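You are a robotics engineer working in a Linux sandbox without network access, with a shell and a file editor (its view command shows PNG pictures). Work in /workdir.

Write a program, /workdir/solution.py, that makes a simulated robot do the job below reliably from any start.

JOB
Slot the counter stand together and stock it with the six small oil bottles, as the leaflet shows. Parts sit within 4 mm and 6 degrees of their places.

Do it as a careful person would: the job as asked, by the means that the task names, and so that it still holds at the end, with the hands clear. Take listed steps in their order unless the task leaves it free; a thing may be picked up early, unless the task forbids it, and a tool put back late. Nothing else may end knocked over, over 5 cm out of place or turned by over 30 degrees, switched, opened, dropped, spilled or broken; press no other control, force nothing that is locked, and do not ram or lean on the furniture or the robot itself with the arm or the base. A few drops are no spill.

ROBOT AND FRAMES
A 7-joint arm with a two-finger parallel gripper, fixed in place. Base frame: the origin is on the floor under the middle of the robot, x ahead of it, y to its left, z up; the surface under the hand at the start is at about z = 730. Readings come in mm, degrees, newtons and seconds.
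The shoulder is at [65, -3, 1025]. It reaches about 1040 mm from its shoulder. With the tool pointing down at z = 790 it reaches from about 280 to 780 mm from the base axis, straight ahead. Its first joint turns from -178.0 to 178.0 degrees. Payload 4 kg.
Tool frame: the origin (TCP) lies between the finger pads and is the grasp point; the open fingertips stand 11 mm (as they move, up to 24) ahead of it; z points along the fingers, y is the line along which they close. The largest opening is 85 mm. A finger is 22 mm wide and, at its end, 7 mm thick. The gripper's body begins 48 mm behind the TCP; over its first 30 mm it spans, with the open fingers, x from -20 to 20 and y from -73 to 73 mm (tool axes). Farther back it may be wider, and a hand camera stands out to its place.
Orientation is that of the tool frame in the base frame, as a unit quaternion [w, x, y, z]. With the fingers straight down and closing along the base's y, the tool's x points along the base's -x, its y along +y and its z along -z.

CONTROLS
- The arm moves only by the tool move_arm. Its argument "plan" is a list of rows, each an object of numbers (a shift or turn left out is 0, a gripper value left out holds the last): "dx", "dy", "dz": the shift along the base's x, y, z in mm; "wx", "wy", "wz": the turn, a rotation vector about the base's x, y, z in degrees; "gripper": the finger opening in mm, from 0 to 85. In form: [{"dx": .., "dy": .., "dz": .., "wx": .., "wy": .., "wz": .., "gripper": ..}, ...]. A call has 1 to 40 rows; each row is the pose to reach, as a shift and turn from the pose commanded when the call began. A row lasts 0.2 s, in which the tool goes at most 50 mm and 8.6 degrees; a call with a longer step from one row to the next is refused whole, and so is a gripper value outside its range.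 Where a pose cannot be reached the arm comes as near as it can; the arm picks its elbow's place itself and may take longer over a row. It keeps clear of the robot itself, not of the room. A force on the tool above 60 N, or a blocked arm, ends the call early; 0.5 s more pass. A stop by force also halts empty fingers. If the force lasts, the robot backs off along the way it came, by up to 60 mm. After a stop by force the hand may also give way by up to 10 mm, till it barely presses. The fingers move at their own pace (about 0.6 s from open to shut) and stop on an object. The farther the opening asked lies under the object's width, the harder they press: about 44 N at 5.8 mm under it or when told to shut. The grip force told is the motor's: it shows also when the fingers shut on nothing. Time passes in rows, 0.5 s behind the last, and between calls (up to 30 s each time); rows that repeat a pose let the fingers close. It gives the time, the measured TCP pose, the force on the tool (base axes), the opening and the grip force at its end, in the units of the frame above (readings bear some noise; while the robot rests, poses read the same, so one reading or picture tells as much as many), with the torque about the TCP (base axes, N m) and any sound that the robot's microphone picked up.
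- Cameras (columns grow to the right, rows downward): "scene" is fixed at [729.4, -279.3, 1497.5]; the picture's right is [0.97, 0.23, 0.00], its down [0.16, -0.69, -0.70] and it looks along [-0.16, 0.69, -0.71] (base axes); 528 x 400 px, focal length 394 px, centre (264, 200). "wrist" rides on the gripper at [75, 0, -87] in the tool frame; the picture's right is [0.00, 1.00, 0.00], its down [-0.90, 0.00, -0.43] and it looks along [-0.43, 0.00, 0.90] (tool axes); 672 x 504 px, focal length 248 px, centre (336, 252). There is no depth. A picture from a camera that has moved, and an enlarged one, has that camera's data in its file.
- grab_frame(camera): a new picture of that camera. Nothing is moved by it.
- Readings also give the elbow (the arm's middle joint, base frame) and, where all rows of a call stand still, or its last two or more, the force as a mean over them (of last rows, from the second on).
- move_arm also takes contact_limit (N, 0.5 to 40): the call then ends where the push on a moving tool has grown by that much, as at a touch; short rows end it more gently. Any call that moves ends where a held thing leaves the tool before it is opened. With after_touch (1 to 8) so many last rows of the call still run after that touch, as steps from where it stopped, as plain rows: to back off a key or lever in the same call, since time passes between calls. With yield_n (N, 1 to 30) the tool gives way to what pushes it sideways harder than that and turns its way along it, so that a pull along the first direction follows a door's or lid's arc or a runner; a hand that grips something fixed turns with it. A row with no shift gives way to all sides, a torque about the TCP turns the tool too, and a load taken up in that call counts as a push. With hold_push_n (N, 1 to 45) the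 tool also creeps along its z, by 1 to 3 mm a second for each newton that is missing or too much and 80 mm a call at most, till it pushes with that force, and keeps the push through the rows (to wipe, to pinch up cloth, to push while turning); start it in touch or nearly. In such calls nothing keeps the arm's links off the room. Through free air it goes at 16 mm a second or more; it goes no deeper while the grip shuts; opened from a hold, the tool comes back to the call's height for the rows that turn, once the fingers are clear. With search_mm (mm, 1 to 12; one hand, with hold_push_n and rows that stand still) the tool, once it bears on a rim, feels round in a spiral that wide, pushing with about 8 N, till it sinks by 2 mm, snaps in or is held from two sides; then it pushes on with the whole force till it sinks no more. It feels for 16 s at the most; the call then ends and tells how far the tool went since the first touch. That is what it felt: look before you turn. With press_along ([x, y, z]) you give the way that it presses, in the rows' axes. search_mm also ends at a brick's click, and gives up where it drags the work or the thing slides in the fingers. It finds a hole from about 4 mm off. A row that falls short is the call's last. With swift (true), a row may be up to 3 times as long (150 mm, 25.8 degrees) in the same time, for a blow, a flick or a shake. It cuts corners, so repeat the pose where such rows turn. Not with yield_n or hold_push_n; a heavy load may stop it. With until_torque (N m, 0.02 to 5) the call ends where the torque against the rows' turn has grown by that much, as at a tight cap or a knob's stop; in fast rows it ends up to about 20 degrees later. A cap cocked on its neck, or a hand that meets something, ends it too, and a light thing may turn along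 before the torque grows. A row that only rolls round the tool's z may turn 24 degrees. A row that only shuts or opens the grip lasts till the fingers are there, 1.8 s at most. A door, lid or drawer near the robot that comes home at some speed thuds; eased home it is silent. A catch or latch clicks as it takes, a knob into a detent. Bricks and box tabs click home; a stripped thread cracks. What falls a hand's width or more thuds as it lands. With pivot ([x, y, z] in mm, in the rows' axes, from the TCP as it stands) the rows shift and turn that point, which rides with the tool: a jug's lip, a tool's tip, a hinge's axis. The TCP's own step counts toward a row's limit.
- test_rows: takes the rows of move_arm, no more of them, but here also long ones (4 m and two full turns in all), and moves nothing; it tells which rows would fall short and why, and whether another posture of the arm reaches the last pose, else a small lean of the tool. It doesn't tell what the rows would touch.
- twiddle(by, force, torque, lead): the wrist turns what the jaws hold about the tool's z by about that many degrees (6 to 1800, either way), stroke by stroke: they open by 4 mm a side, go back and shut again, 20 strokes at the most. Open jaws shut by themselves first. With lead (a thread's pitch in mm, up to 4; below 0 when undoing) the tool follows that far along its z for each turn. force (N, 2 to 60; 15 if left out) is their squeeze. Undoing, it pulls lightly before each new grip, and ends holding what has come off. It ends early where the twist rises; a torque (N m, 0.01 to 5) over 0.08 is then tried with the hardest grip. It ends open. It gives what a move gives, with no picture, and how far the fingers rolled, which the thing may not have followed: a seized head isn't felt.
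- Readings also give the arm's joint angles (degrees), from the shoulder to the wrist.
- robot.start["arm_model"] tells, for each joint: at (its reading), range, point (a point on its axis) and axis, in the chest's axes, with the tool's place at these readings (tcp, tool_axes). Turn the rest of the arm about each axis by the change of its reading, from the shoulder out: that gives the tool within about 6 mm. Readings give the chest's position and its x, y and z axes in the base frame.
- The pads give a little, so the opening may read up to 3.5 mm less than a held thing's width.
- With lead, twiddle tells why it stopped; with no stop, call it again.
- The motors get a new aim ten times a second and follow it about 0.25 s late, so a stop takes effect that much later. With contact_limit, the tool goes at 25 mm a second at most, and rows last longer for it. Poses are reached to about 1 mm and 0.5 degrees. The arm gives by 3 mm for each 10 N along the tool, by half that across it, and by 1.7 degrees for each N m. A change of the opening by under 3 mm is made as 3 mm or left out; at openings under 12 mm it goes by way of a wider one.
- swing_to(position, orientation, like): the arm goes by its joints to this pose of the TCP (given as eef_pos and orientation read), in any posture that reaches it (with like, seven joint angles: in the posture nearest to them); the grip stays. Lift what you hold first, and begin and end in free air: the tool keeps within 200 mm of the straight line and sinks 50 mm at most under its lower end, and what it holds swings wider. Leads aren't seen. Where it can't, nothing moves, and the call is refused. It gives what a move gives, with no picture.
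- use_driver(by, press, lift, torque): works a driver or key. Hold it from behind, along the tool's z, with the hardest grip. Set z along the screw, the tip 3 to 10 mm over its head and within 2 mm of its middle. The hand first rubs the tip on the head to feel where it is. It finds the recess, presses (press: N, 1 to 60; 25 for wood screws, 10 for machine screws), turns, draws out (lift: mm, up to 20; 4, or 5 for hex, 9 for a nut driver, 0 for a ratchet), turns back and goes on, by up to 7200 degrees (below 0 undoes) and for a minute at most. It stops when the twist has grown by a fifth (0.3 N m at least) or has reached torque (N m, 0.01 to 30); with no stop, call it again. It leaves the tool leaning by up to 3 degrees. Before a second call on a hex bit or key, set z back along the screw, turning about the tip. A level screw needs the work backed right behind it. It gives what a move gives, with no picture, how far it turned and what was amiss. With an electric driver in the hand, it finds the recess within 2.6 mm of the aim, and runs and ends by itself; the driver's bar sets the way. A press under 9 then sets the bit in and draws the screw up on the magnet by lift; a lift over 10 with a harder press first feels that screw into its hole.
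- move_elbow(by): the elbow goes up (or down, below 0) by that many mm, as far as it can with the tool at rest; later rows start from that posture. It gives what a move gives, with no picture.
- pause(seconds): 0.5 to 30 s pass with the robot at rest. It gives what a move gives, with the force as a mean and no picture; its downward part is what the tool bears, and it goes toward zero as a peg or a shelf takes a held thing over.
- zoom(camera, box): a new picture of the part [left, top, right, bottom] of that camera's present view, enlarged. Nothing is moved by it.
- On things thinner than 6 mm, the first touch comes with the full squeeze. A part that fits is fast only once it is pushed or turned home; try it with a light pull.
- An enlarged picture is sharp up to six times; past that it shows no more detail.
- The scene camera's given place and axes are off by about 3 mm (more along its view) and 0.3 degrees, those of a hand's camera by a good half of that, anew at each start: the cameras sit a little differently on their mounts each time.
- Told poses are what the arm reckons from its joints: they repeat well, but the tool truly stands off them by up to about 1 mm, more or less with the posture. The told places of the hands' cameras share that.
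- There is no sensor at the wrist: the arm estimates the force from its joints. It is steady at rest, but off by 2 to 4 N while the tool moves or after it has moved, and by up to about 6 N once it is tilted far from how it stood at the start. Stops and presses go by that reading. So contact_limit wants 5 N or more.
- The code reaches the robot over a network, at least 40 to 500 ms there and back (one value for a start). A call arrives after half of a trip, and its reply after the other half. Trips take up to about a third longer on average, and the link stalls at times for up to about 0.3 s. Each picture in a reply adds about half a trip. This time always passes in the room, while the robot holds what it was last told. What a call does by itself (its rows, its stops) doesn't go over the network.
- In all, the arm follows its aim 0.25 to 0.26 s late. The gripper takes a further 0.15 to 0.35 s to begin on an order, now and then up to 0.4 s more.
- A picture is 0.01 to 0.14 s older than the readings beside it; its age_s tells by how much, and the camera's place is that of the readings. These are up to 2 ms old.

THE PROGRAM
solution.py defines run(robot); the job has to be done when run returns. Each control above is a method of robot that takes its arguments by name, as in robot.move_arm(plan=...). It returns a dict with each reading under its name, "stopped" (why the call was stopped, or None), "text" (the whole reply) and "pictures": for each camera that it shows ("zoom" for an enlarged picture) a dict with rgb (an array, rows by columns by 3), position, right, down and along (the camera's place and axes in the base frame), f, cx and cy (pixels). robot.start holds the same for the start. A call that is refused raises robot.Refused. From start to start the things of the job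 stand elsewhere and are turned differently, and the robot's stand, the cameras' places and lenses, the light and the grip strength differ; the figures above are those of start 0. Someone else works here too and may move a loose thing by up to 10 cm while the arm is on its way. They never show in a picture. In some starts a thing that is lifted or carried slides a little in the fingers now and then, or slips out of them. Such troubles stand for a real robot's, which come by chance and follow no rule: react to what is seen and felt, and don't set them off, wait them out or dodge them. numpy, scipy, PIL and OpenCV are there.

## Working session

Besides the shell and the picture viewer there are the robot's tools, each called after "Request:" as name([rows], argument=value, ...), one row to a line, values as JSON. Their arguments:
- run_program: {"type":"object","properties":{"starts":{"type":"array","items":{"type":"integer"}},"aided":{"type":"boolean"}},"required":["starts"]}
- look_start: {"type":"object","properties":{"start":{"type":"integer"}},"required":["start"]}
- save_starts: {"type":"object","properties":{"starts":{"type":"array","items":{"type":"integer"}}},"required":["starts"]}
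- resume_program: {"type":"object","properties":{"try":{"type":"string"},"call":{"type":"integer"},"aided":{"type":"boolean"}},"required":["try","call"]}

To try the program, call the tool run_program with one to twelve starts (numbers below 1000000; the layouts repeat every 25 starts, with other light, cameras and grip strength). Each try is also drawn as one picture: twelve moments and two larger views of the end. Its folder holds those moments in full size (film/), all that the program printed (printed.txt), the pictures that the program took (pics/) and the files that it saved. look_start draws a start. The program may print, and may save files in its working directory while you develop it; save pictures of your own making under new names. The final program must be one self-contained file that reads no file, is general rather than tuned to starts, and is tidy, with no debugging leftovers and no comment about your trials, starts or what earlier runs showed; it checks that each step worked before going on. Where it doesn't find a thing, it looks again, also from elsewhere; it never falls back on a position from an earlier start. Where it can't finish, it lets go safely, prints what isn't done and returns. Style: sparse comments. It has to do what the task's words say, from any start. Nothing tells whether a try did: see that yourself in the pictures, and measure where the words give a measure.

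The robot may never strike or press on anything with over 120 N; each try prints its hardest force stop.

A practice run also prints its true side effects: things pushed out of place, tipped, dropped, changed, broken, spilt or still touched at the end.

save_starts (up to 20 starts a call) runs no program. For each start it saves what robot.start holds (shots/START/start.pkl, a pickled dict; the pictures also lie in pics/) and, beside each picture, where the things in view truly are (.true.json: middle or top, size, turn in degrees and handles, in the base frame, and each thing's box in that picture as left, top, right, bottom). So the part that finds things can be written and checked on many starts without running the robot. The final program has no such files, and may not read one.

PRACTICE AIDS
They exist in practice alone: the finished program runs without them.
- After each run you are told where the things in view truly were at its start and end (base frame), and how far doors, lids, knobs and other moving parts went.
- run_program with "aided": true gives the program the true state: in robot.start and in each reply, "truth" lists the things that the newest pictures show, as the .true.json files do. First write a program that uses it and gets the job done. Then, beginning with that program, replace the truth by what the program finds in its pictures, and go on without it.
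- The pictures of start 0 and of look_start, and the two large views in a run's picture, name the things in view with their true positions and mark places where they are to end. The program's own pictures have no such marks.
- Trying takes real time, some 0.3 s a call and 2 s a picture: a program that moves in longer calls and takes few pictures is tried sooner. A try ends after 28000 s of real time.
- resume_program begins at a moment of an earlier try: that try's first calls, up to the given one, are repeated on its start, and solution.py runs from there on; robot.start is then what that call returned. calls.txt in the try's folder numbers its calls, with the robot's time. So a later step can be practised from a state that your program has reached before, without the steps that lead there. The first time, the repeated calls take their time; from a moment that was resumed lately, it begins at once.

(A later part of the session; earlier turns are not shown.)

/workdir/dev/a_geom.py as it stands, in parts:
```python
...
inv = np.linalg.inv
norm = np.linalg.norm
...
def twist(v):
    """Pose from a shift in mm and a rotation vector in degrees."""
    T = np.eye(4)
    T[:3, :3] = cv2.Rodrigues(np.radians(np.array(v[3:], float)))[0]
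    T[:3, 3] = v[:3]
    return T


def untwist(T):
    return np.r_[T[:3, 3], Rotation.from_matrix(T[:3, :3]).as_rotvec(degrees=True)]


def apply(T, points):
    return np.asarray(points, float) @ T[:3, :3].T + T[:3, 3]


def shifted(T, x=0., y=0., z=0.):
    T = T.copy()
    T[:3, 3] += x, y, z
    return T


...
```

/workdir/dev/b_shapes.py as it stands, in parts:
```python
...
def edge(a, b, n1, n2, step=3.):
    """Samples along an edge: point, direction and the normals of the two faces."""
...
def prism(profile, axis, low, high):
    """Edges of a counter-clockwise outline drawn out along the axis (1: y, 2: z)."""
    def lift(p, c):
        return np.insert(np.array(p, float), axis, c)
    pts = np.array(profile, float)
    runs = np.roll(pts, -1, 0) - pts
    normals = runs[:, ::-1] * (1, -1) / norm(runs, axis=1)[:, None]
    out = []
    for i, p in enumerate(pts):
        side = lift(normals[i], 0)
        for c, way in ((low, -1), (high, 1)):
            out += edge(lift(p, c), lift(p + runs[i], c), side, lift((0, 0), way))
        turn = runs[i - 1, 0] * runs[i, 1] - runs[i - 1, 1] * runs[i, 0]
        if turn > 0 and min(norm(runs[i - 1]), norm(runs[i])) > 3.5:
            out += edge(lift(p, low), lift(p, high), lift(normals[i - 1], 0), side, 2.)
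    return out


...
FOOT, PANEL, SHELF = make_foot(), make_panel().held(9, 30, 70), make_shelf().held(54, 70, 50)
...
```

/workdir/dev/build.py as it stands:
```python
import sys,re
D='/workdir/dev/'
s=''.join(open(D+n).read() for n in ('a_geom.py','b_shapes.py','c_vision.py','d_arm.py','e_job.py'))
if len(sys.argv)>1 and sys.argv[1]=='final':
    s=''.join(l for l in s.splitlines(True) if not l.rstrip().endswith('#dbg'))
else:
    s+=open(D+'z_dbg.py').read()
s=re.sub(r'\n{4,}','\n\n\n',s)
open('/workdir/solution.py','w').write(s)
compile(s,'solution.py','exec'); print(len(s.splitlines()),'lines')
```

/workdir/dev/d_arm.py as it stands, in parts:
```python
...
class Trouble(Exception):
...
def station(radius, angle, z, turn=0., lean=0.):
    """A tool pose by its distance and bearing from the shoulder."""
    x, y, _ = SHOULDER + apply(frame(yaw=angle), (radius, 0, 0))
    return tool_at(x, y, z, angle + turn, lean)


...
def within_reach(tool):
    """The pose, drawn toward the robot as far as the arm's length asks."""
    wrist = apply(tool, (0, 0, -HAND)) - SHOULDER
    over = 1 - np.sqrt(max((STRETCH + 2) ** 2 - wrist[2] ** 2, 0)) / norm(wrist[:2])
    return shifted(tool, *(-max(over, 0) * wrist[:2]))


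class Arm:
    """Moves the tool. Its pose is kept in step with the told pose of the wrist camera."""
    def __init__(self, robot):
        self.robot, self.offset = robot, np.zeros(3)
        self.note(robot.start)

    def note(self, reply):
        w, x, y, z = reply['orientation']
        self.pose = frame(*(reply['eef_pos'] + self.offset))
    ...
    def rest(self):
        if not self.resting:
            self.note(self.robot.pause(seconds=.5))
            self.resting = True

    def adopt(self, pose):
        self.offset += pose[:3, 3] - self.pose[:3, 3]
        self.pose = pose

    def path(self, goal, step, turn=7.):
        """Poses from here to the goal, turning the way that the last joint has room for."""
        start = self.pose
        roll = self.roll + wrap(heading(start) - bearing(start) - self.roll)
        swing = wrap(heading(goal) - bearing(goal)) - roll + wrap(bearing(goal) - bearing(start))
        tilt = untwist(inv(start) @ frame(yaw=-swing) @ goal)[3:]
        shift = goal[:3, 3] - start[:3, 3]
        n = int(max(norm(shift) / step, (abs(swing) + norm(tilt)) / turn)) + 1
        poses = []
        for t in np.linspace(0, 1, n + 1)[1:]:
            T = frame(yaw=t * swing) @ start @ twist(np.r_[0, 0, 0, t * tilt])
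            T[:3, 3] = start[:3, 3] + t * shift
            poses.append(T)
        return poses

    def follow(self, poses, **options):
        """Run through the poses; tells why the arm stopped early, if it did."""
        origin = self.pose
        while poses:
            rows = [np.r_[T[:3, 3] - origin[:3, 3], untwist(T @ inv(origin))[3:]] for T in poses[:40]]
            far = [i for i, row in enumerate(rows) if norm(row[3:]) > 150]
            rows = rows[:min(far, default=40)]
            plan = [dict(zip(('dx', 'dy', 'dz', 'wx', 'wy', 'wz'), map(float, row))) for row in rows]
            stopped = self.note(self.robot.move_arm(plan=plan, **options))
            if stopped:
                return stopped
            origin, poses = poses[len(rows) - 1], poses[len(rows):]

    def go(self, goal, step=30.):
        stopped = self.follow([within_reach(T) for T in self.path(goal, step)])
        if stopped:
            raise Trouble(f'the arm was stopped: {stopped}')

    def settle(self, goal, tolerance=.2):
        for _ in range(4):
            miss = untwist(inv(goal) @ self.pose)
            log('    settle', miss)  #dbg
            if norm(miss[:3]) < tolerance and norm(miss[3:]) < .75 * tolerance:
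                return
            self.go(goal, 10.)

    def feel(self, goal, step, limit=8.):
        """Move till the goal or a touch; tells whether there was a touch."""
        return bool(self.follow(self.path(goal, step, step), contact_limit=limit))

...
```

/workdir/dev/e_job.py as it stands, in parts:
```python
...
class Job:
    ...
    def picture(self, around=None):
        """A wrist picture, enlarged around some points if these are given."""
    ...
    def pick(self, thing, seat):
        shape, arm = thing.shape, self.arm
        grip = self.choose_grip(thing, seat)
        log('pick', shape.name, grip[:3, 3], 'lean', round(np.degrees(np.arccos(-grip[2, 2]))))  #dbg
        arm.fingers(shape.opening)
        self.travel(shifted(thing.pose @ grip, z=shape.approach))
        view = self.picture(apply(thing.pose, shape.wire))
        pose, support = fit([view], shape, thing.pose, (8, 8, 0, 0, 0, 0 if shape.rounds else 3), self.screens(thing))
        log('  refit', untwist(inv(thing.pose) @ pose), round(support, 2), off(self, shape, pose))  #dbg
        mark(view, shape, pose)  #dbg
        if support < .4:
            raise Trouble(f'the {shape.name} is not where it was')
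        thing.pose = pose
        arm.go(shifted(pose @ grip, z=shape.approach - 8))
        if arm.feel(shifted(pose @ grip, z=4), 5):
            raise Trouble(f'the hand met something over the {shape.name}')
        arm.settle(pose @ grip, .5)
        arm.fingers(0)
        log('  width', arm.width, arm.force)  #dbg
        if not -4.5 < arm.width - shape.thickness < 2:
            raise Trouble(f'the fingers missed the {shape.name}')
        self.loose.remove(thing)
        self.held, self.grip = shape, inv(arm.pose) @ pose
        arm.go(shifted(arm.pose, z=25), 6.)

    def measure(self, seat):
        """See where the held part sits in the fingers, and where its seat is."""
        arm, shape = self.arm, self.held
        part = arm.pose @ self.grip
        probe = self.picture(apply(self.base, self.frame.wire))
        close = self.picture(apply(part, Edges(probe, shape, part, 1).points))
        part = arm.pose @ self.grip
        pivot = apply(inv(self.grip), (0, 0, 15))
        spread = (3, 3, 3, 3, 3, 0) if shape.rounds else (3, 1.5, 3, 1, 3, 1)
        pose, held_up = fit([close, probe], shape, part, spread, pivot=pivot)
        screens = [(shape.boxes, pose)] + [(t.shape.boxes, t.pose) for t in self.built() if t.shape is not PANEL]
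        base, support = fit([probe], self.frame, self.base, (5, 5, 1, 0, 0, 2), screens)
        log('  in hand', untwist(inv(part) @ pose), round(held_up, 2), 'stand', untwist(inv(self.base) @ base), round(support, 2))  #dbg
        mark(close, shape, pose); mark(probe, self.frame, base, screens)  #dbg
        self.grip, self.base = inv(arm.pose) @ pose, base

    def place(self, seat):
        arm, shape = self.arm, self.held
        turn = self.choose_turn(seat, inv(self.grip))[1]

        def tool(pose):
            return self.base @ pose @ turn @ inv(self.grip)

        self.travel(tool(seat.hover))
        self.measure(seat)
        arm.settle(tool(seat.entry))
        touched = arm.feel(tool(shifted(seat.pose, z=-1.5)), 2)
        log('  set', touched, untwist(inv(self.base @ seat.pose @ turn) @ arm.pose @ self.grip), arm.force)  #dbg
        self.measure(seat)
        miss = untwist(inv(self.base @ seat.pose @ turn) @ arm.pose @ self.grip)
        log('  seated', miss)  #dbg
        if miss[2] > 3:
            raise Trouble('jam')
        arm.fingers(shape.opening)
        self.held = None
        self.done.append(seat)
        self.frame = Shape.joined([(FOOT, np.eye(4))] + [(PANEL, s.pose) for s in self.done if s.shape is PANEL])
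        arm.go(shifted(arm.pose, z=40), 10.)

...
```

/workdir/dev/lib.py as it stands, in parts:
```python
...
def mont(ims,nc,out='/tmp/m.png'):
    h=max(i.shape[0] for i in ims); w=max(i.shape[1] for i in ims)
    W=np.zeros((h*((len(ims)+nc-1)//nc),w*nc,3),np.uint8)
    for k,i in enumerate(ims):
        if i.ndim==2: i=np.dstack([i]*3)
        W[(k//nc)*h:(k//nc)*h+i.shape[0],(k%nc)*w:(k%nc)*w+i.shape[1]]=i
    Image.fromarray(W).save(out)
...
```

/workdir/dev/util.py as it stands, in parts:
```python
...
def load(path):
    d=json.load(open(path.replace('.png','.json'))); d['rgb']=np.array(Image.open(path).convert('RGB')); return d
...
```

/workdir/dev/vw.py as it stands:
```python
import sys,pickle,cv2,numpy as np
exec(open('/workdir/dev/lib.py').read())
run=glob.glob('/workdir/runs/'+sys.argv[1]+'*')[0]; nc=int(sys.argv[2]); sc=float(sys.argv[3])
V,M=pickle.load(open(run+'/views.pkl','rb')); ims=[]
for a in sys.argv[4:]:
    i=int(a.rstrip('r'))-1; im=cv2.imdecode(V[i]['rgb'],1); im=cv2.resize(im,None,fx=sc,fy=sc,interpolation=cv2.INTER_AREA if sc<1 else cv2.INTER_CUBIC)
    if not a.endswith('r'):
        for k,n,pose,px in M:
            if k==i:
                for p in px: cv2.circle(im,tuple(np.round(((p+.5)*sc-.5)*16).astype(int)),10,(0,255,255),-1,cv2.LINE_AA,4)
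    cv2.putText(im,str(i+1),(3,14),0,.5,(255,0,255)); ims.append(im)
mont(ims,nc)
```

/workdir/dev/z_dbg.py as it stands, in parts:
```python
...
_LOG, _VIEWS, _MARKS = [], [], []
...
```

View /tmp/m.png

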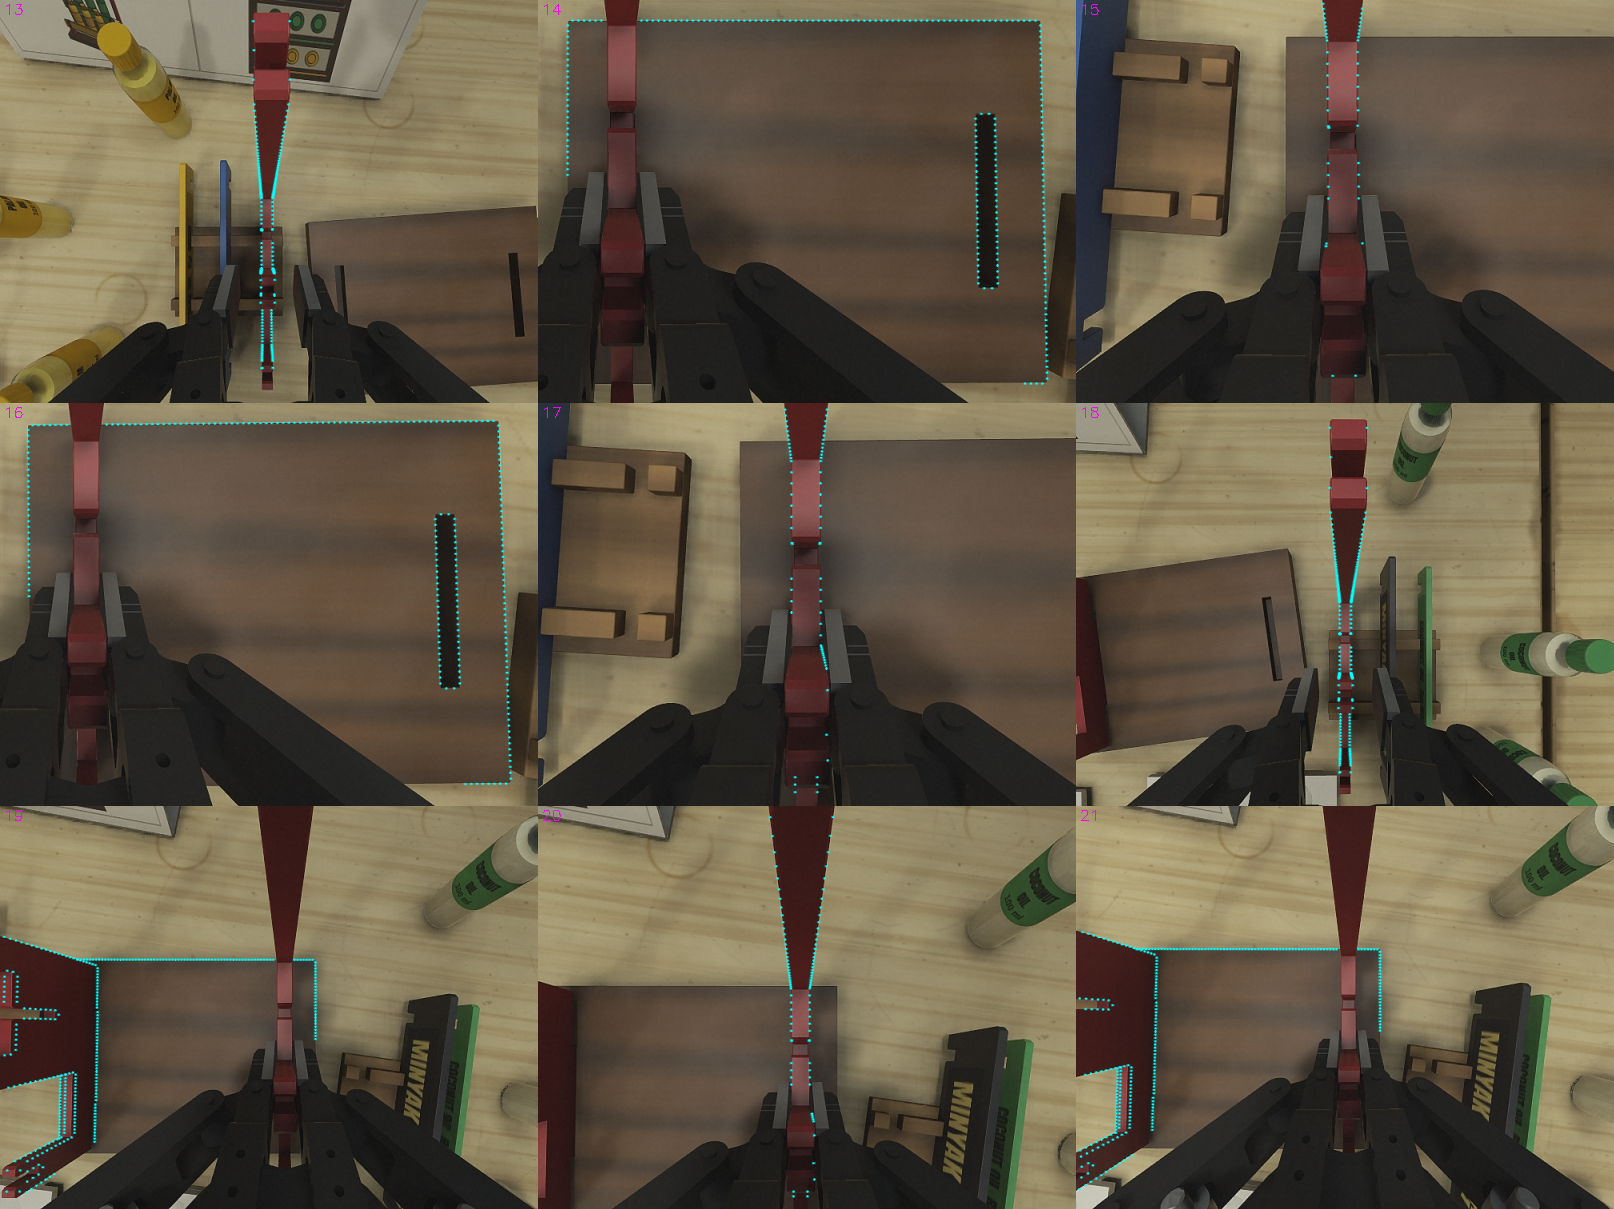

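```bash
cd /workdir; tail -22 runs/008_start1/calls.txt | cut -c1-260; cat dev/build.py >/dev/null; python - <<'EOF'
D='/workdir/dev/'
s=''.join(open(D+n).read() for n in ('a_geom.py','b_shapes.py','c_vision.py','d_arm.py'))
s+='''
np.set_printoptions(precision=2, suppress=True, linewidth=200)
def log(*a): pass
def run(robot):
    a=Arm(robot); a.go(station(560,35,960,0,15)); a.rest(); P0=a.pose.copy(); cmd=np.zeros(6); out=[]
    def do(tag,rows,**k):
        nonlocal cmd
        r=robot.move_arm(plan=[dict(zip(('dx','dy','dz','wx','wy','wz'),map(float,v))) for v in rows],**k); a.note(r); cmd=cmd+np.array(rows[-1])
        m=np.r_[a.pose[:3,3]-P0[:3,3],untwist(a.pose@inv(P0))[3:]]; t=r['time']
        a.rest(); m2=np.r_[a.pose[:3,3]-P0[:3,3],untwist(a.pose@inv(P0))[3:]]
        out.append(f"{tag:8s} {m-cmd} {m2-cmd} {a.force} {t:.1f} {r['stopped']}")
        return r
    Z=[0]*6
    for i in range(3): do('zero',[Z])
    for i in range(4): do('x.3',[[.3,0,0,0,0,0]])
    for i in range(3): do('z-1',[[0,0,-1,0,0,0]])
    for i in range(3): do('z-1 x4',[[0,0,-1,0,0,0]]*4)
    for i in range(3): do('wz.2',[[0,0,0,0,0,.2]])
    for i in range(3): do('z-10',[[0,0,-2*k,0,0,0] for k in range(1,6)])
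    for i in range(3): r=do('z-10c',[[0,0,-2*k,0,0,0] for k in range(1,6)],contact_limit=8)
    for i in range(2): do('z-10c+',[[0,0,-2*k,0,0,0] for k in (1,2,3,4,5,5,5,5)],contact_limit=8)
    for i in range(3): do('z+20',[[0,0,20,0,0,0]])
    for i in range(3): do('zero',[Z])
    for i in range(2): do('z-.05',[[0,0,-.05,0,0,0]])
    open('log.txt','w').write('\\n'.join(out)+'\\n'+r['text'])
'''
open('/workdir/solution.py','w').write(s)
EOF
```

```text
73 114.4 s move_arm
74 117.5 s move_arm
75 118.3 s move_arm
76 119.1 s move_arm
77 119.8 s move_arm
78 120.6 s move_arm
79 122.0 s move_arm
80 123.6 s move_arm
81 125.7 s move_arm
82 126.9 s move_arm
83 128.9 s move_arm
84 130.1 s pause
85 130.2 s zoom
86 130.3 s zoom
87 131.3 s move_arm
88 132.1 s move_arm
89 132.9 s move_arm
90 133.7 s move_arm
91 136.2 s move_arm
92 137.5 s pause
93 137.6 s zoom
94 137.7 s zoom
```

Request:
run_program(starts=[1], aided=true)

```text
start 1: the program ran to its end; ended at 76 s after 66 calls; force stops 0; side effects: none; picture: runs/009_start1/film.png
truly, at the start (base frame, mm): stand foot middle [508.0, 387.0, 740.0], turned -37.0 degrees; side panel middle [395.0, 527.0, 845.0], turned -41.0 degrees; side panel middle [611.0, 246.0, 845.0], turned -45.0 degrees; cross brace middle [364.0, 554.0, 760.0], turned 49.0 degrees; yellow price rail middle [332.0, 582.0, 756.0], turned 49.0 degrees; green price rail middle [670.0, 187.0, 756.0], turned 45.0 degrees; sign board middle [641.0, 216.0, 769.0], turned 45.0 degrees; bottle shelf middle [219.0, 414.0, 736.0], turned -44.0 degrees; small palm oil bottle middle [249.0, 728.0, 788.0], turned -92.0 degrees; small palm oil bottle middle [204.0, 584.0, 788.0], turned -141.0 degrees; small palm oil bottle middle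 [429.0, 725.0, 788.0], turned 40.0 degrees; bottle shelf middle [432.0, 228.0, 736.0], turned -45.0 degrees; small coconut oil bottle middle [667.0, 77.0, 788.0], turned 178.0 degrees; small coconut oil bottle middle [752.0, 141.0, 788.0], turned -125.0 degrees; small coconut oil bottle middle [811.0, 351.0, 788.0], turned 85.0 degrees; board holder middle [641.0, 216.0, 742.0], turned -45.0 degrees
truly, at the end (base frame, mm): stand foot middle [508.0, 387.0, 740.0], turned -37.0 degrees; side panel middle [395.0, 527.0, 845.0], turned -41.0 degrees; side panel middle [611.0, 246.0, 845.0], turned -45.0 degrees; cross brace middle [364.0, 554.0, 760.0], turned 49.0 degrees; yellow price rail middle [332.0, 582.0, 756.0], turned 49.0 degrees; green price rail middle [670.0, 187.0, 756.0], turned 45.0 degrees; sign board middle [641.0, 216.0, 769.0], turned 45.0 degrees; bottle shelf middle [219.0, 414.0, 736.0], turned -44.0 degrees; small palm oil bottle middle [249.0, 728.0, 788.0], turned -92.0 degrees; small palm oil bottle middle [204.0, 584.0, 788.0], turned -141.0 degrees; small palm oil bottle middle [429.0, 725.0, 788.0], turned 40.0 degrees; bottle shelf middle [432.0, 228.0, 736.0], turned -45.0 degrees; small coconut oil bottle middle [667.0, 77.0, 788.0], turned 178.0 degrees; small coconut oil bottle middle [752.0, 141.0, 788.0], turned -125.0 degrees; small coconut oil bottle middle [811.0, 351.0, 788.0], turned 85.0 degrees; board holder middle [641.0, 216.0, 742.0], turned -45.0 degrees
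```

```bash
cd /workdir; cat runs/009_start1/log.txt
```

```text
zero     [ 0.   0.  -0.1  0.   0.  -0. ] [ 0.   0.  -0.1  0.   0.  -0. ] [-0.4  0.6 -0.6] 7.2 None
zero     [ 0.  0.  0.  0.  0. -0.] [ 0.   0.  -0.1  0.   0.  -0. ] [-0.4  0.6 -0.6] 9.1 None
zero     [ 0.  0.  0.  0.  0. -0.] [ 0.  0.  0.  0.  0. -0.] [-0.5  0.6 -0.6] 11.0 None
x.3      [-0.3  0.   0.   0.   0.  -0. ] [-0.3  0.   0.   0.   0.  -0. ] [-0.4  0.6 -0.6] 12.8 None
x.3      [ 0.4   0.7   0.   -0.04  0.12 -0.03] [ 0.4  0.8  0.1  0.   0.  -0. ] [-0.3  0.4 -0.9] 14.7 None
x.3      [ 0.1  0.8  0.1  0.   0.  -0. ] [ 0.1  0.8  0.   0.   0.  -0. ] [-0.3  0.3 -0.9] 16.6 None
x.3      [-0.2  0.8  0.1  0.   0.  -0. ] [-0.2  0.8  0.1  0.   0.  -0. ] [-0.3  0.4 -0.9] 18.5 None
z-1      [-0.2  0.5 -0.1  0.   0.  -0. ] [-0.2  0.5  0.   0.   0.  -0. ] [-0.2  0.3 -0.9] 20.4 None
z-1      [-0.1  0.7  0.   0.   0.  -0. ] [-0.1  0.6  0.1  0.   0.  -0. ] [-0.5  0.1 -0.9] 22.3 None
z-1      [-0.1  0.6  0.   0.   0.  -0. ] [-0.1  0.6  0.1  0.   0.  -0. ] [-0.5  0.  -0.8] 24.2 None
z-1 x4   [-0.2  0.9  0.2  0.   0.  -0. ] [-0.2  0.9  0.3  0.   0.  -0. ] [-0.5  0.1 -0.6] 26.7 None
z-1 x4   [-0.1  0.8  0.2  0.   0.  -0. ] [-0.1  0.8  0.3  0.   0.  -0. ] [-0.2  0.1 -0.5] 29.1 None
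z-1 x4   [-0.1  0.5  0.2  0.   0.  -0. ] [-0.1  0.5  0.3  0.   0.  -0. ] [-0.4  0.  -0.4] 31.6 None
wz.2     [-0.1  0.5  0.3  0.   0.  -0.2] [-0.1  0.5  0.3  0.   0.  -0.2] [-0.4  0.  -0.4] 33.5 None
wz.2     [-0.    0.4   0.3   0.06  0.    0.08] [-0.1   0.5   0.3   0.06  0.    0.08] [-0.5 -0.1 -0.6] 35.4 None
wz.2     [-0.1   0.5   0.3   0.06  0.   -0.12] [-0.1   0.5   0.3   0.06  0.   -0.12] [-0.6  0.  -0.5] 37.3 None
z-10     [-0.2   0.2   0.2   0.06  0.   -0.12] [-0.2   0.2   0.2   0.06  0.   -0.12] [-0.8 -1.1 -1. ] 40.0 None
z-10     [-0.    0.4  -0.8  -0.1   0.07 -0.02] [-0.    0.4  -0.4   0.06  0.   -0.12] [-0.7 -0.2 -1.5] 42.6 None
z-10     [-0.1   0.4  -0.6  -0.1   0.07 -0.02] [ 0.1   0.7   0.    0.06  0.   -0.12] [ 0.3  0.5 -2.3] 45.4 None
z-10c    [ 0.3   0.2   0.1  -0.1   0.07 -0.02] [ 0.3   0.2   0.1   0.06  0.   -0.12] [ 0.4  0.2 -3.3] 48.1 None
z-10c    [-0.3   0.5  -0.5  -0.1   0.07 -0.02] [-0.1   0.6  -0.1   0.06  0.   -0.12] [ 0.7 -0.8 -2.9] 50.7 None
z-10c    [ 0.1   0.    0.1  -0.1   0.07 -0.02] [ 0.2   0.1   0.4   0.06  0.   -0.12] [-0.2  0.1 -2.4] 53.4 None
z-10c+   [ 0.4   0.4  -0.2   0.06  0.   -0.12] [ 0.4   0.4  -0.2   0.06  0.   -0.12] [-0.1  0.4 -1.9] 56.7 None
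z-10c+   [ 0.2   0.2   0.    0.06  0.   -0.12] [ 0.2   0.2   0.    0.06  0.   -0.12] [-0.4  0.1 -1.1] 60.0 None
z+20     [ 0.4   0.5  -0.2   0.06  0.   -0.12] [ 0.4   0.5  -0.6   0.06  0.   -0.12] [ 0.4  0.5 -1.9] 61.9 None
z+20     [ 0.1   0.3   0.1   0.06  0.   -0.12] [ 0.2   0.3  -0.4   0.06  0.   -0.12] [-0.7  0.7 -3.4] 63.8 None
z+20     [-0.3   0.1   0.1   0.06  0.   -0.12] [-0.3   0.1  -0.4   0.06  0.   -0.12] [ 0.  -0.3 -2.6] 65.7 None
zero     [-0.3   0.1  -0.3   0.06  0.   -0.12] [-0.3   0.1  -0.3   0.06  0.   -0.12] [ 0.  -0.3 -2.5] 67.5 None
zero     [-0.3   0.1  -0.3   0.06  0.   -0.12] [-0.3   0.1  -0.3   0.06  0.   -0.12] [-0.1 -0.3 -2.5] 69.5 None
zero     [-0.2   0.1  -0.3   0.06  0.   -0.12] [-0.3   0.1  -0.3   0.06  0.   -0.12] [ 0.  -0.3 -2.6] 71.4 None
z-.05    [-0.2   0.1  -0.25  0.06  0.   -0.12] [-0.3   0.1  -0.25  0.06  0.   -0.12] [ 0.  -0.3 -2.6] 73.4 None
z-.05    [-0.2   0.1  -0.2   0.06  0.   -0.12] [-0.3   0.1  -0.2   0.06  0.   -0.12] [-0.1 -0.3 -2.5] 75.3 None
time: 53.4
eef_pos: [519.9, 320.9, 894.4]
orientation: [-0.04, 0.944, 0.303, 0.123]
force: [-0.2, 0.1, -2.4]
torque: [0.15, -0.03, 0.32]
gripper_width: 85.1
grasp_force: 0.0
joint angles: [34.3, 32.7, -0.3, 93.5, -0.3, 38.9, 1.1]
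elbow: [250.8, 124.0, 1378.9]
joints allow a turn about the tool's z of: [220.0, -220.0]
chest position: [0.0, -0.1, 1024.9]
chest axes: [[1.0, 0.0, 0.0], [0.0, 1.0, 0.0], [0.0, 0.0, 1.0]]
```

```bash
cd /workdir; python - <<'EOF'
exec(open('/workdir/dev/lib.py').read())
import cv2,numpy as np
V,M=pickle.load(open('runs/008_start1/views.pkl','rb'))
ims=[]
for i,box in ((18,(0,150,220,440)),(13,(480,100,672,400)),(14,(230,0,450,290))):
    im=cv2.imdecode(V[i]['rgb'],1)[box[1]:box[3],box[0]:box[2]].astype(np.float32)
    im=(255*(im/255)**.55).astype(np.uint8)
    ims.append(cv2.resize(im,None,fx=2.5,fy=2.5,interpolation=cv2.INTER_CUBIC))
mont(ims,3)
EOF
ls runs/008_start1 runs/008_start1/film; cat runs/008_start1/printed.txt
```

```text
runs/008_start1:
calls.txt
film
film.png
log.txt
pics
printed.txt
solution.py
views.pkl

runs/008_start1/film:
00_0s.png
01_11s.png
02_23s.png
03_35s.png
04_48s.png
05_74s.png
06_79s.png
07_90s.png
08_103s.png
09_114s.png
10_129s.png
11_138s.png
Not done: jam
views 22 time 137.5 cpu 18
```

View /tmp/m.png

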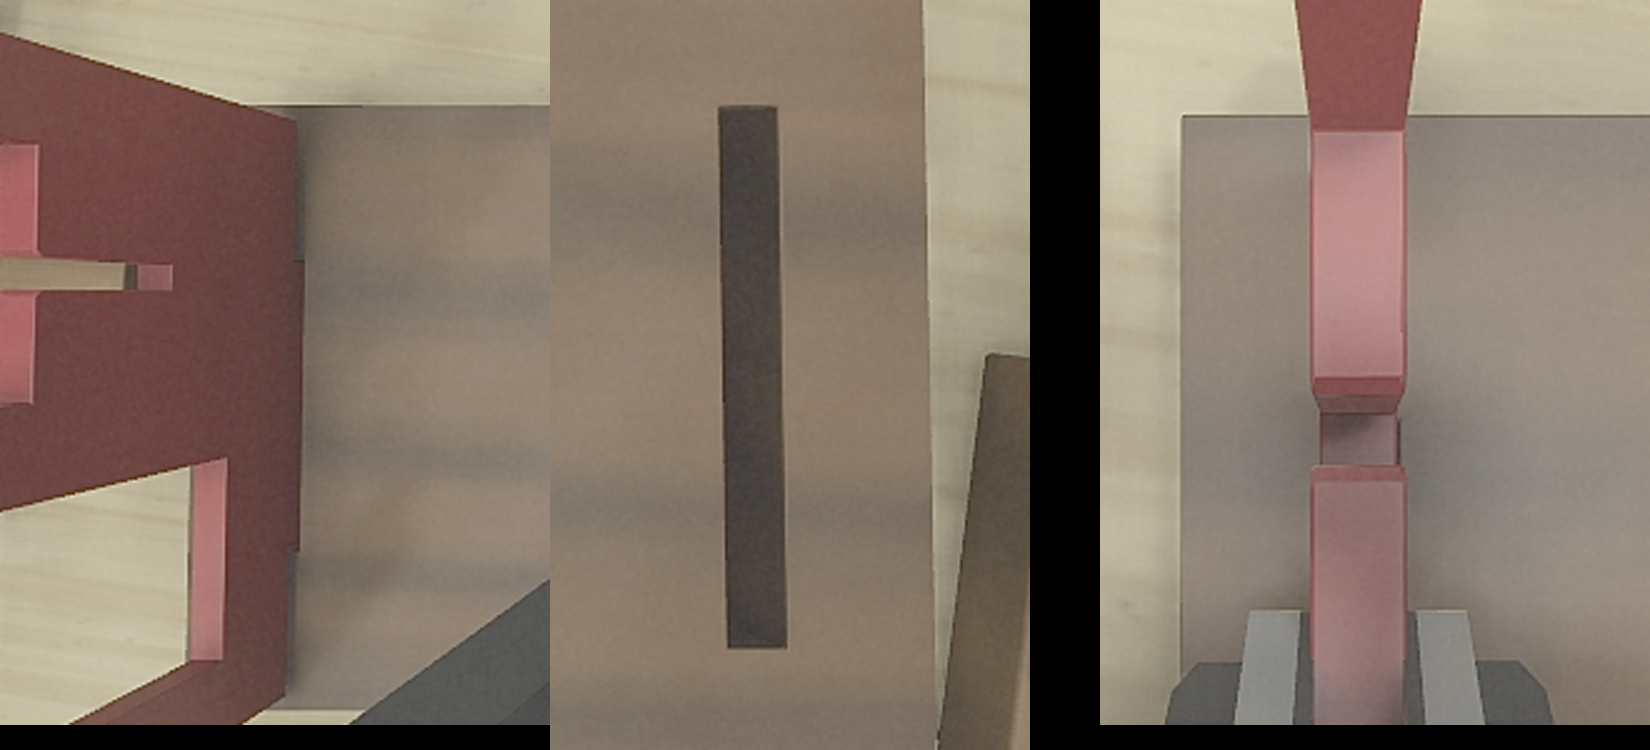

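```bash
cd /workdir/dev; python - <<'EOF'
p='d_arm.py'; s=open(p).read()
s=s.replace("""        self.note(robot.start)

""","""        self.note(robot.start)
        self.aim = self.pose

""")
s=s.replace("""        self.offset += pose[:3, 3] - self.pose[:3, 3]
        self.pose = pose
""","""        change = pose[:3, 3] - self.pose[:3, 3]
        self.offset, self.aim, self.pose = self.offset + change, shifted(self.aim, *change), pose
""")
s=s.replace("        start = self.pose\n","        start = self.aim\n")
a=s.index("    def follow("); b=s.index("    def feel(")
s=s[:a]+'''    def follow(self, poses, **options):
        """Run through the poses; tells why the arm stopped early, if it did."""
        while poses:
            rows = [np.r_[T[:3, 3] - self.aim[:3, 3], untwist(T @ inv(self.aim))[3:]] for T in poses[:40]]
            rows = list(itertools.takewhile(lambda row: norm(row[3:]) < 150, rows))
            plan = [dict(zip(('dx', 'dy', 'dz', 'wx', 'wy', 'wz'), map(float, row))) for row in rows]
            stopped = self.note(self.robot.move_arm(plan=plan, **options))
            self.aim, poses = poses[len(rows) - 1], poses[len(rows):]
            miss = untwist(inv(self.aim) @ self.pose)
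            log('      miss', self.pose[:3, 3] - self.aim[:3, 3], untwist(self.pose @ inv(self.aim))[3:], 'F', self.force, stopped or '')  #dbg
            if stopped or not options and (norm(miss[:3]) > 4 or norm(miss[3:]) > 2):
                self.aim = self.pose
            elif not options:
                self.aim = self.aim @ twist(.15 * miss)
            if stopped:
                return stopped

    def go(self, goal, step=30.):
        stopped = self.follow([within_reach(T) for T in self.path(goal, step)])
        if stopped:
            raise Trouble(f'the arm was stopped: {stopped}')

'''+s[b:]
open(p,'w').write(s)

p='b_shapes.py'; s=open(p).read()
s=s.replace("""        turn = runs[i - 1, 0] * runs[i, 1] - runs[i - 1, 1] * runs[i, 0]
        if turn > 0 and min(norm(runs[i - 1]), norm(runs[i])) > 3.5:
            out += edge(lift(p, low), lift(p, high), lift(normals[i - 1], 0), side, 2.)
""","""        out += edge(lift(p, low), lift(p, high), lift(normals[i - 1], 0), side, 1.2)
""")
open(p,'w').write(s)

p='e_job.py'; s=open(p).read()
s=s.replace("""        if arm.feel(shifted(pose @ grip, z=4), 5):
            raise Trouble(f'the hand met something over the {shape.name}')
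        arm.settle(pose @ grip, .5)
""","""        if arm.feel(pose @ grip, 5):
            raise Trouble(f'the hand met something over the {shape.name}')
""")
s=s.replace("""        self.held, self.grip = shape, inv(arm.pose) @ pose
        arm.go(shifted(arm.pose, z=25), 6.)
""","""        self.held, self.grip = shape, inv(arm.pose) @ pose
        self.picture(apply(pose, shape.wire))
        self.picture(apply(arm.pose, [(60, 0, 0), (0, 0, 10)]))
        arm.go(shifted(arm.aim, z=25), 6.)
""")
a=s.index("        arm.settle(tool(seat.entry))"); b=s.index("        self.measure(seat)\n        miss")
s=s[:a]+'''        arm.go(tool(seat.entry), 10)
        z = seat.depth + 5
        while z > -14:
            z -= 2 if z < 14 or z > seat.depth - 4 else 6
            if arm.follow(arm.path(tool(shifted(seat.pose, z=z)), 2.01), contact_limit=40): break
            _LOG.pop()
            log('     z', z, untwist(inv(self.base @ seat.pose @ turn) @ arm.pose @ self.grip), arm.force)
            if arm.force[2] > (12 if shape.rounds else 28): break
        if arm.force[2] > 3:
            arm.go(shifted(arm.aim, z=.3 * arm.force[2]))
'''+s[b:]
s=s.replace("""        self.grip, self.base = inv(arm.pose) @ pose, base
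""","""        self.picture(apply(arm.pose, [(60, 0, 0), (0, 0, 10)]))
        if shape is SHELF or shape.rounds: self.grip = inv(arm.pose) @ pose
        else:
            d = untwist(inv(part) @ pose) * (0, 1, 0, 1, 0, 1)
            self.grip = self.grip @ twist(d)
        self.base = base
""")
s=s.replace("        arm.go(shifted(arm.pose, z=40), 10.)","        arm.go(shifted(arm.aim, z=40), 10.)")
s=s.replace("if miss[2] > 3:","if miss[2] > 4.5:")
open(p,'w').write(s)
EOF
python build.py
```

```text
1039 lines
```

Request:
run_program(starts=[1], aided=true)

```text
start 1: the program ran to its end; ended at 275 s after 228 calls; force stops 0; side effects: cs shelf0 is still touched; picture: runs/010_start1/film.png
truly, at the start (base frame, mm): stand foot middle [508.0, 387.0, 740.0], turned -37.0 degrees; side panel middle [395.0, 527.0, 845.0], turned -41.0 degrees; side panel middle [611.0, 246.0, 845.0], turned -45.0 degrees; cross brace middle [364.0, 554.0, 760.0], turned 49.0 degrees; yellow price rail middle [332.0, 582.0, 756.0], turned 49.0 degrees; green price rail middle [670.0, 187.0, 756.0], turned 45.0 degrees; sign board middle [641.0, 216.0, 769.0], turned 45.0 degrees; bottle shelf middle [219.0, 414.0, 736.0], turned -44.0 degrees; small palm oil bottle middle [249.0, 728.0, 788.0], turned -92.0 degrees; small palm oil bottle middle [204.0, 584.0, 788.0], turned -141.0 degrees; small palm oil bottle middle [429.0, 725.0, 788.0], turned 40.0 degrees; bottle shelf middle [432.0, 228.0, 736.0], turned -45.0 degrees; small coconut oil bottle middle [667.0, 77.0, 788.0], turned 178.0 degrees; small coconut oil bottle middle [752.0, 141.0, 788.0], turned -125.0 degrees; small coconut oil bottle middle [811.0, 351.0, 788.0], turned 85.0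 degrees; board holder middle [641.0, 216.0, 742.0], turned -45.0 degrees
truly, at the end (base frame, mm): stand foot middle [506.0, 389.0, 740.0], turned -37.0 degrees; side panel middle [429.0, 447.0, 842.0], turned -37.0 degrees; side panel middle [582.0, 332.0, 841.0], turned -37.0 degrees; cross brace middle [530.0, 420.0, 787.0], turned -37.0 degrees; yellow price rail middle [332.0, 582.0, 756.0], turned 49.0 degrees; green price rail middle [670.0, 187.0, 756.0], turned 45.0 degrees; sign board middle [641.0, 216.0, 769.0], turned 45.0 degrees; bottle shelf middle [144.0, 467.0, 738.0], turned -43.0 degrees; small palm oil bottle middle [249.0, 728.0, 788.0], turned -92.0 degrees; small palm oil bottle middle [204.0, 584.0, 788.0], turned -141.0 degrees; small palm oil bottle middle [429.0, 725.0, 788.0], turned 40.0 degrees; bottle shelf middle [482.0, 358.0, 770.0], turned 143.0 degrees; small coconut oil bottle middle [667.0, 77.0, 788.0], turned 178.0 degrees; small coconut oil bottle middle [752.0, 141.0, 788.0], turned -125.0 degrees; small coconut oil bottle middle [811.0, 351.0, 788.0], turned 85.0 degrees; board holder middle [363.0, 554.0, 742.0], turned -41.0 degrees
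Not done: the hand met something over the shelf
views 49 time 275.0 cpu 20
```

```bash
cd /workdir; grep -v -e found -e ' miss ' runs/010_start1/log.txt | cut -c1-130
```

```text
[7] lens [-0.56 -1.08 -0.68  0.21  0.05  0.19  2.03 -1.94 -0.38 -0.13] 0.9994175888177053
[12] pick side panel [ 2.    0.   81.56] lean 26
[13]   refit [-0.05 -0.12  0.    0.    0.   -0.05] 1.0 ('err', array([ 0.8, -0.1, -0.1]))
[13]   width 8.8 [-0.1  0.  -2. ]
[17]   in hand [ 0.66  0.04 -0.44 -0.06 -0.53 -0.32] 1.0 stand [ 0.28  0.01  0.19  0.    0.   -0.04] 1.0
[18]      z 15.0 [-0.09 -0.44 14.02 -0.11  0.24 -0.21] [-1.4  0.6 -2.4]
[18]      z 13.0 [-0.09 -0.44 13.12 -0.11  0.24 -0.21] [-1.1  0.7 -2.5]
[18]      z 11.0 [-0.23 -0.42 10.32 -0.11  0.24 -0.21] [-0.9  0.8 -2.4]
[18]      z 9.0 [-0.03 -0.12  9.42 -0.09  0.23 -0.31] [-0.4  1.  -2.3]
[18]      z 7.0 [ 0.11 -0.64  8.22 -0.09  0.23 -0.31] [-1.   0.7 -0.2]
[18]      z 5.0 [-0.09 -0.54  6.22 -0.09  0.23 -0.31] [-0.6  0.6  1.4]
[18]      z 3.0 [-0.13 -0.32  5.02 -0.09  0.23 -0.31] [-1.   0.6  1.9]
[18]      z 1.0 [-0.29 -0.44  3.22 -0.09  0.23 -0.31] [-1.2 -0.2  1.8]
[18]      z -1.0 [-0.09 -0.54  1.12 -0.09  0.23 -0.31] [-1.1 -0.1  1.8]
[18]      z -3.0 [ 0.07 -0.44 -0.29 -0.09 -0.02 -0.31] [-1.9 -1.   3.5]
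[18]      z -5.0 [ 0.24 -0.53 -0.29 -0.15 -0.14 -0.27] [-2.4 -1.8  6.7]
[18]      z -7.0 [ 0.3  -0.42 -0.29 -0.07 -0.18 -0.15] [-3.2 -2.8  9.8]
[18]      z -9.0 [ 0.3  -0.42 -0.29 -0.07 -0.18 -0.15] [-4.1 -3.9 12.5]
[18]      z -11.0 [ 0.3  -0.42 -0.39 -0.07 -0.18 -0.15] [-5.  -5.2 15.8]
[18]      z -13.0 [ 0.54 -0.45 -0.4  -0.15 -0.39 -0.27] [-6.  -6.4 18.8]
[18]      z -15.0 [ 0.93 -0.47 -0.5  -0.16 -0.66 -0.22] [-7.  -7.6 21.7]
[20]   in hand [ 0.07  0.14 -0.29  0.04 -0.02 -0.07] 1.0 stand [-0.28 -0.23 -0.03  0.    0.   -0.03] 0.99
[21]   seated [ 0.95 -0.07 -0.66  0.02 -0.69 -0.21]
[21] pick side panel [ 2.    0.   81.56] lean 26
[22]   refit [-0.24 -0.34  0.    0.    0.   -0.04] 0.99 ('err', array([ 0.8, -0.1, -0.1]))
[22]   width 8.8 [ 0.4 -0.9 -2.3]
[26]   in hand [-0.35  0.18  0.33 -0.14  0.16 -0.06] 0.99 stand [ 0.23 -0.3   0.05  0.    0.    0.05] 0.98
[27]      z 15.0 [-0.13 -0.15 15.32 -0.1   0.17 -0.12] [-1.2  0.6 -2.1]
[27]      z 13.0 [ 0.08 -0.03 12.42 -0.    0.12 -0.1 ] [-1.4  0.7 -2.4]
[27]      z 11.0 [ 0.11  0.03 11.22 -0.1   0.17 -0.12] [-0.9  0.7 -2. ]
[27]      z 9.0 [ 0.03 -0.03  9.42 -0.1   0.17 -0.12] [-1.2  0.2 -0.9]
[27]      z 7.0 [ 0.13 -0.38  7.72 -0.15  0.07 -0.13] [-1.   0.3 -0.1]
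[27]      z 5.0 [-0.09 -0.42  6.42 -0.15  0.07 -0.13] [-1.3  0.3  0.7]
[27]      z 3.0 [-0.23 -0.4   4.22 -0.15  0.07 -0.13] [-1.2  0.6  1.6]
[27]      z 1.0 [-0.11 -0.56  2.62 -0.15  0.07 -0.13] [-0.9  0.5  1.8]
[27]      z -1.0 [-0.21 -0.26 -0.08 -0.15  0.07 -0.13] [-0.9  0.4  1.3]
[27]      z -3.0 [ 0.04 -0.21 -0.39 -0.12 -0.1  -0.07] [-1.7 -0.2  2.5]
[27]      z -5.0 [-0.04 -0.27 -0.39 -0.12 -0.1  -0.07] [-3.3 -1.3  6.9]
[27]      z -7.0 [ 0.1  -0.34 -0.39 -0.17 -0.2  -0.08] [-4.4 -1.9  8.8]
[27]      z -9.0 [ 0.37 -0.35 -0.49 -0.12 -0.35 -0.07] [-5.  -2.2 11. ]
[27]      z -11.0 [ 0.37 -0.35 -0.49 -0.12 -0.35 -0.07] [-6.4 -3.  14.9]
[27]      z -13.0 [ 0.53 -0.47 -0.6  -0.2  -0.46  0.07] [-7.7 -3.8 17.5]
[27]      z -15.0 [ 0.83 -0.53 -0.6  -0.23 -0.57 -0.04] [-8.7 -4.4 20.7]
[29]   in hand [-0.77  0.24  0.48  0.13  0.55 -0.01] 1.0 stand [ 0.11  0.12 -0.05  0.    0.    0.02] 0.84
[30]   seated [ 0.95 -0.15 -0.43 -0.02 -0.6  -0.1 ]
[30] pick cross brace [ 8.    0.   41.22] lean 16
[31]   refit [ 0.62  0.11  0.    0.    0.   -0.23] 1.0 ('err', array([ 0.2, -1.2,  0.4]))
[31]   width 5.9 [-1.3 -0.2 -0.7]
[35]   in hand [ 0.18 -0.52 -1.26  0.04  0.51  0.06] 1.0 stand [-0.04  0.4  -0.19  0.    0.   -0.05] 0.97
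[36]      z 48 [ 0.58 -0.41 47.93  0.15 -0.04 -0.12] [ 0.9  0.8 -1.5]
[36]      z 46 [ 0.32 -0.23 45.73  0.15 -0.04 -0.12] [ 1.   0.4 -2. ]
[36]      z 44 [ 0.46  0.25 43.83  0.15 -0.04 -0.12] [ 1.4  0.  -2. ]
[36]      z 42 [ 1.13 -0.02 42.13  0.12 -0.03  0.02] [ 1.7 -0.8 -0.4]
[36]      z 40 [ 1.73  0.39 40.52  0.29 -0.11 -0.1 ] [ 2.7 -0.9 -0.3]
[36]      z 34 [ 3.03  0.3  37.86  0.34  0.14 -0.2 ] [ 4.  -2.4  4.4]
[36]      z 28 [ 3.61  0.61 31.44  0.27  0.   -0.21] [ 2.8 -2.7  3.8]
[36]      z 22 [ 3.8   0.69 27.03  0.41 -0.07 -0.19] [ 2.8 -2.8  6.8]
[36]      z 16 [ 3.81  0.73 26.93  0.66 -0.11 -0.16] [ 0.  -4.7 14.8]
[36]      z 10 [ 2.97  0.36 16.06  0.32  0.14 -0.1 ] [ 0.9 -4.   8.3]
[36]      z 8 [ 3.16  0.44 15.85  0.47  0.07 -0.08] [-0.1 -4.4 10.4]
[36]      z 6 [ 3.18  0.58 15.25  0.47  0.07 -0.08] [-0.4 -4.9 11.6]
[36]      z 4 [ 3.18  0.57 15.14  0.52 -0.04 -0.18] [-0.4 -5.7 14.6]
[36]      z 2 [ 3.18  0.57 15.04  0.52 -0.04 -0.18] [-2.8 -6.6 17.9]
[36]      z 0 [ 3.31  0.69 14.81  0.7  -0.21 -0.15] [-2.3 -7.2 20.3]
[36]      z -2 [ 3.36  0.73 14.69  0.63 -0.37 -0.2 ] [-3.2 -7.8 23.2]
[36]      z -4 [ 3.31  0.66 14.5   0.73 -0.32 -0.15] [-4.3 -8.6 26.1]
[36]      z -6 [ 3.34  0.77 14.28  0.78 -0.45 -0.18] [-5.3 -9.4 28.7]
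[38]   in hand [ 0.64 -0.02 -1.47  0.    0.95 -0.01] 1.0 stand [-2.47  0.06  0.07  0.    0.    0.03] 0.67
[39]   seated [ 0.84 -0.19  1.38  0.18  0.25 -0.02]
[39] pick shelf [ 0.    0.   23.23] lean 6
[40]   refit [-0.22 -0.1   0.    0.    0.    0.14] 0.91 ('err', array([ 0.6, -0.3,  0.4]))
[40]   width 53.9 [-0.4  0.6 -0.1]
[44]   in hand [ 0.28 -0.46  0.02 -0.08 -0.19  0.03] 0.99 stand [-1.   -0.29  0.33  0.    0.    0.17] 0.67
[45]      z 41 [ 0.22 -0.18 41.3  -0.07 -0.12 -0.02] [-1.1  0.4 -1.7]
[45]      z 39 [ 0.17  0.   40.3   0.19 -0.16  0.07] [-1.8 -0.2  1.1]
[45]      z 37 [ 0.55 -0.34 37.9   0.19 -0.16  0.07] [-1.3 -0.5  1.6]
[45]      z 35 [ 0.51 -0.3  36.41  0.08 -0.19  0.08] [-1.2  0.   1.4]
[45]      z 33 [ 0.53 -0.16 34.01  0.08 -0.19  0.08] [-1.2 -0.2  1.2]
[45]      z 27 [ 0.92 -0.05 28.81 -0.04 -0.23 -0.03] [-1.5  0.2  1.2]
[45]      z 21 [ 0.56 -0.25 22.21 -0.14 -0.27 -0.02] [-0.6  1.1 -0.1]
[45]      z 15 [ 0.47 -0.09 15.91  0.07 -0.19 -0.03] [-1.4  0.7  0.5]
[45]      z 9 [ 0.78 -0.03 10.21 -0.04 -0.23 -0.03] [-0.9  1.7  0. ]
[45]      z 7 [ 0.64 -0.01  8.51 -0.03 -0.23  0.08] [0.1 1.3 0.8]
[45]      z 5 [ 0.32 -0.25  6.51 -0.04 -0.23 -0.03] [-0.5  1.3  0.6]
[45]      z 3 [ 0.15 -0.06  4.4   0.04 -0.09 -0.03] [-0.8  1.1  1.1]
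[45]      z 1 [ 0.33 -0.4   3.7   0.18  0.2  -0.04] [-1.1 -0.2  3.1]
[45]      z -1 [ 0.23  0.16  2.6   0.15  0.31 -0.03] [-1.1 -0.9  4.2]
[45]      z -3 [ 0.89 -0.13  0.11  0.07 -0.56 -0.03] [-1.3 -1.   4.3]
[45]      z -5 [ 0.89 -0.13 -0.29  0.07 -0.56 -0.03] [-0.2 -0.8  6.9]
[45]      z -7 [ 0.93 -0.08 -0.29  0.04 -0.45 -0.03] [-1.2 -2.4 11.5]
[45]      z -9 [ 0.89 -0.09 -0.39  0.01 -0.34  0.08] [-2.5 -2.7 12.4]
[45]      z -11 [ 0.83 -0.06 -0.49  0.08 -0.19  0.08] [-2.9 -2.8 15.2]
[45]      z -13 [ 0.81  0.03 -0.59  0.11 -0.3   0.08] [-4.1 -4.5 20. ]
[45]      z -15 [ 0.89  0.09 -0.59  0.11 -0.3   0.08] [-4.6 -4.8 23.1]
[47]   in hand [-0.11 -0.08  0.72 -0.02  0.06 -0.01] 0.99 stand [1.99 0.38 0.16 0.   0.   0.11] 0.56
[48]   seated [-1.23 -0.04 -0.56  0.09 -0.1   0.  ]
[48] pick shelf [ 0.    0.   23.23] lean 6
[49]   refit [0.15 0.02 0.   0.   0.   0.15] 0.99 ('err', array([ 0.9, -0. ,  0.4]))
```

```bash
cd /workdir; python dev/vw.py 010_start1 3 .85 34 35 36 37 38 39 43 46 49; sed -n '/pick cross/,/pick shelf/p' runs/010_start1/log.txt | grep miss | cut -c1-150
```

```text
[30]       miss [ 0.   -0.8  -0.33] [-0.01  0.02 -0.05] F [-1.4  0.2 -2.3] 
[30]       miss [ 1.15 -1.4  -0.91] [ 0.1   0.12 -0.11] F [-0.1  0.5 -1.9] 
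[30]       miss [ 0.15 -0.   -0.47] [ 0.1   0.12 -0.11] F [-2.2  0.8 -2.2] 
[31]       miss [-0.35 -0.46 -0.31] [0.1  0.12 0.12] F [-1.8  1.2 -2.2] 
[31]       miss [ 0.35 -0.46 -0.01] [0.1  0.12 0.12] F [-1.4 -0.2 -0.8] 
[33]       miss [ 0.25 -0.16  0.09] [0.1  0.12 0.12] F [-0.6  0.3 -2. ] 
[33]       miss [-0.3  -0.2   0.32] [-0.1  -0.05 -0.01] F [-0.6 -0.3 -2. ] 
[33]       miss [-0.46  0.69 -0.08] [0.06 0.04 0.12] F [-0.9  0.7 -2.6] 
[33]       miss [ 0.44 -0.11 -0.57] [ 0.05 -0.08 -0.09] F [ 1.1  0.6 -1. ] 
[36]       miss [0.22 0.34 0.14] [ 0.08 -0.1   0.02] F [ 0.8  0.6 -1.4] 
[36]       miss [-1.48  0.64 -1.17] [0.15 0.12 0.01] F [-1.8  1.  -3. ] 
[39]       miss [ 0.34 -0.35  0.4 ] [0.13 0.1  0.01] F [ 0.5  0.3 -2.4] 
```

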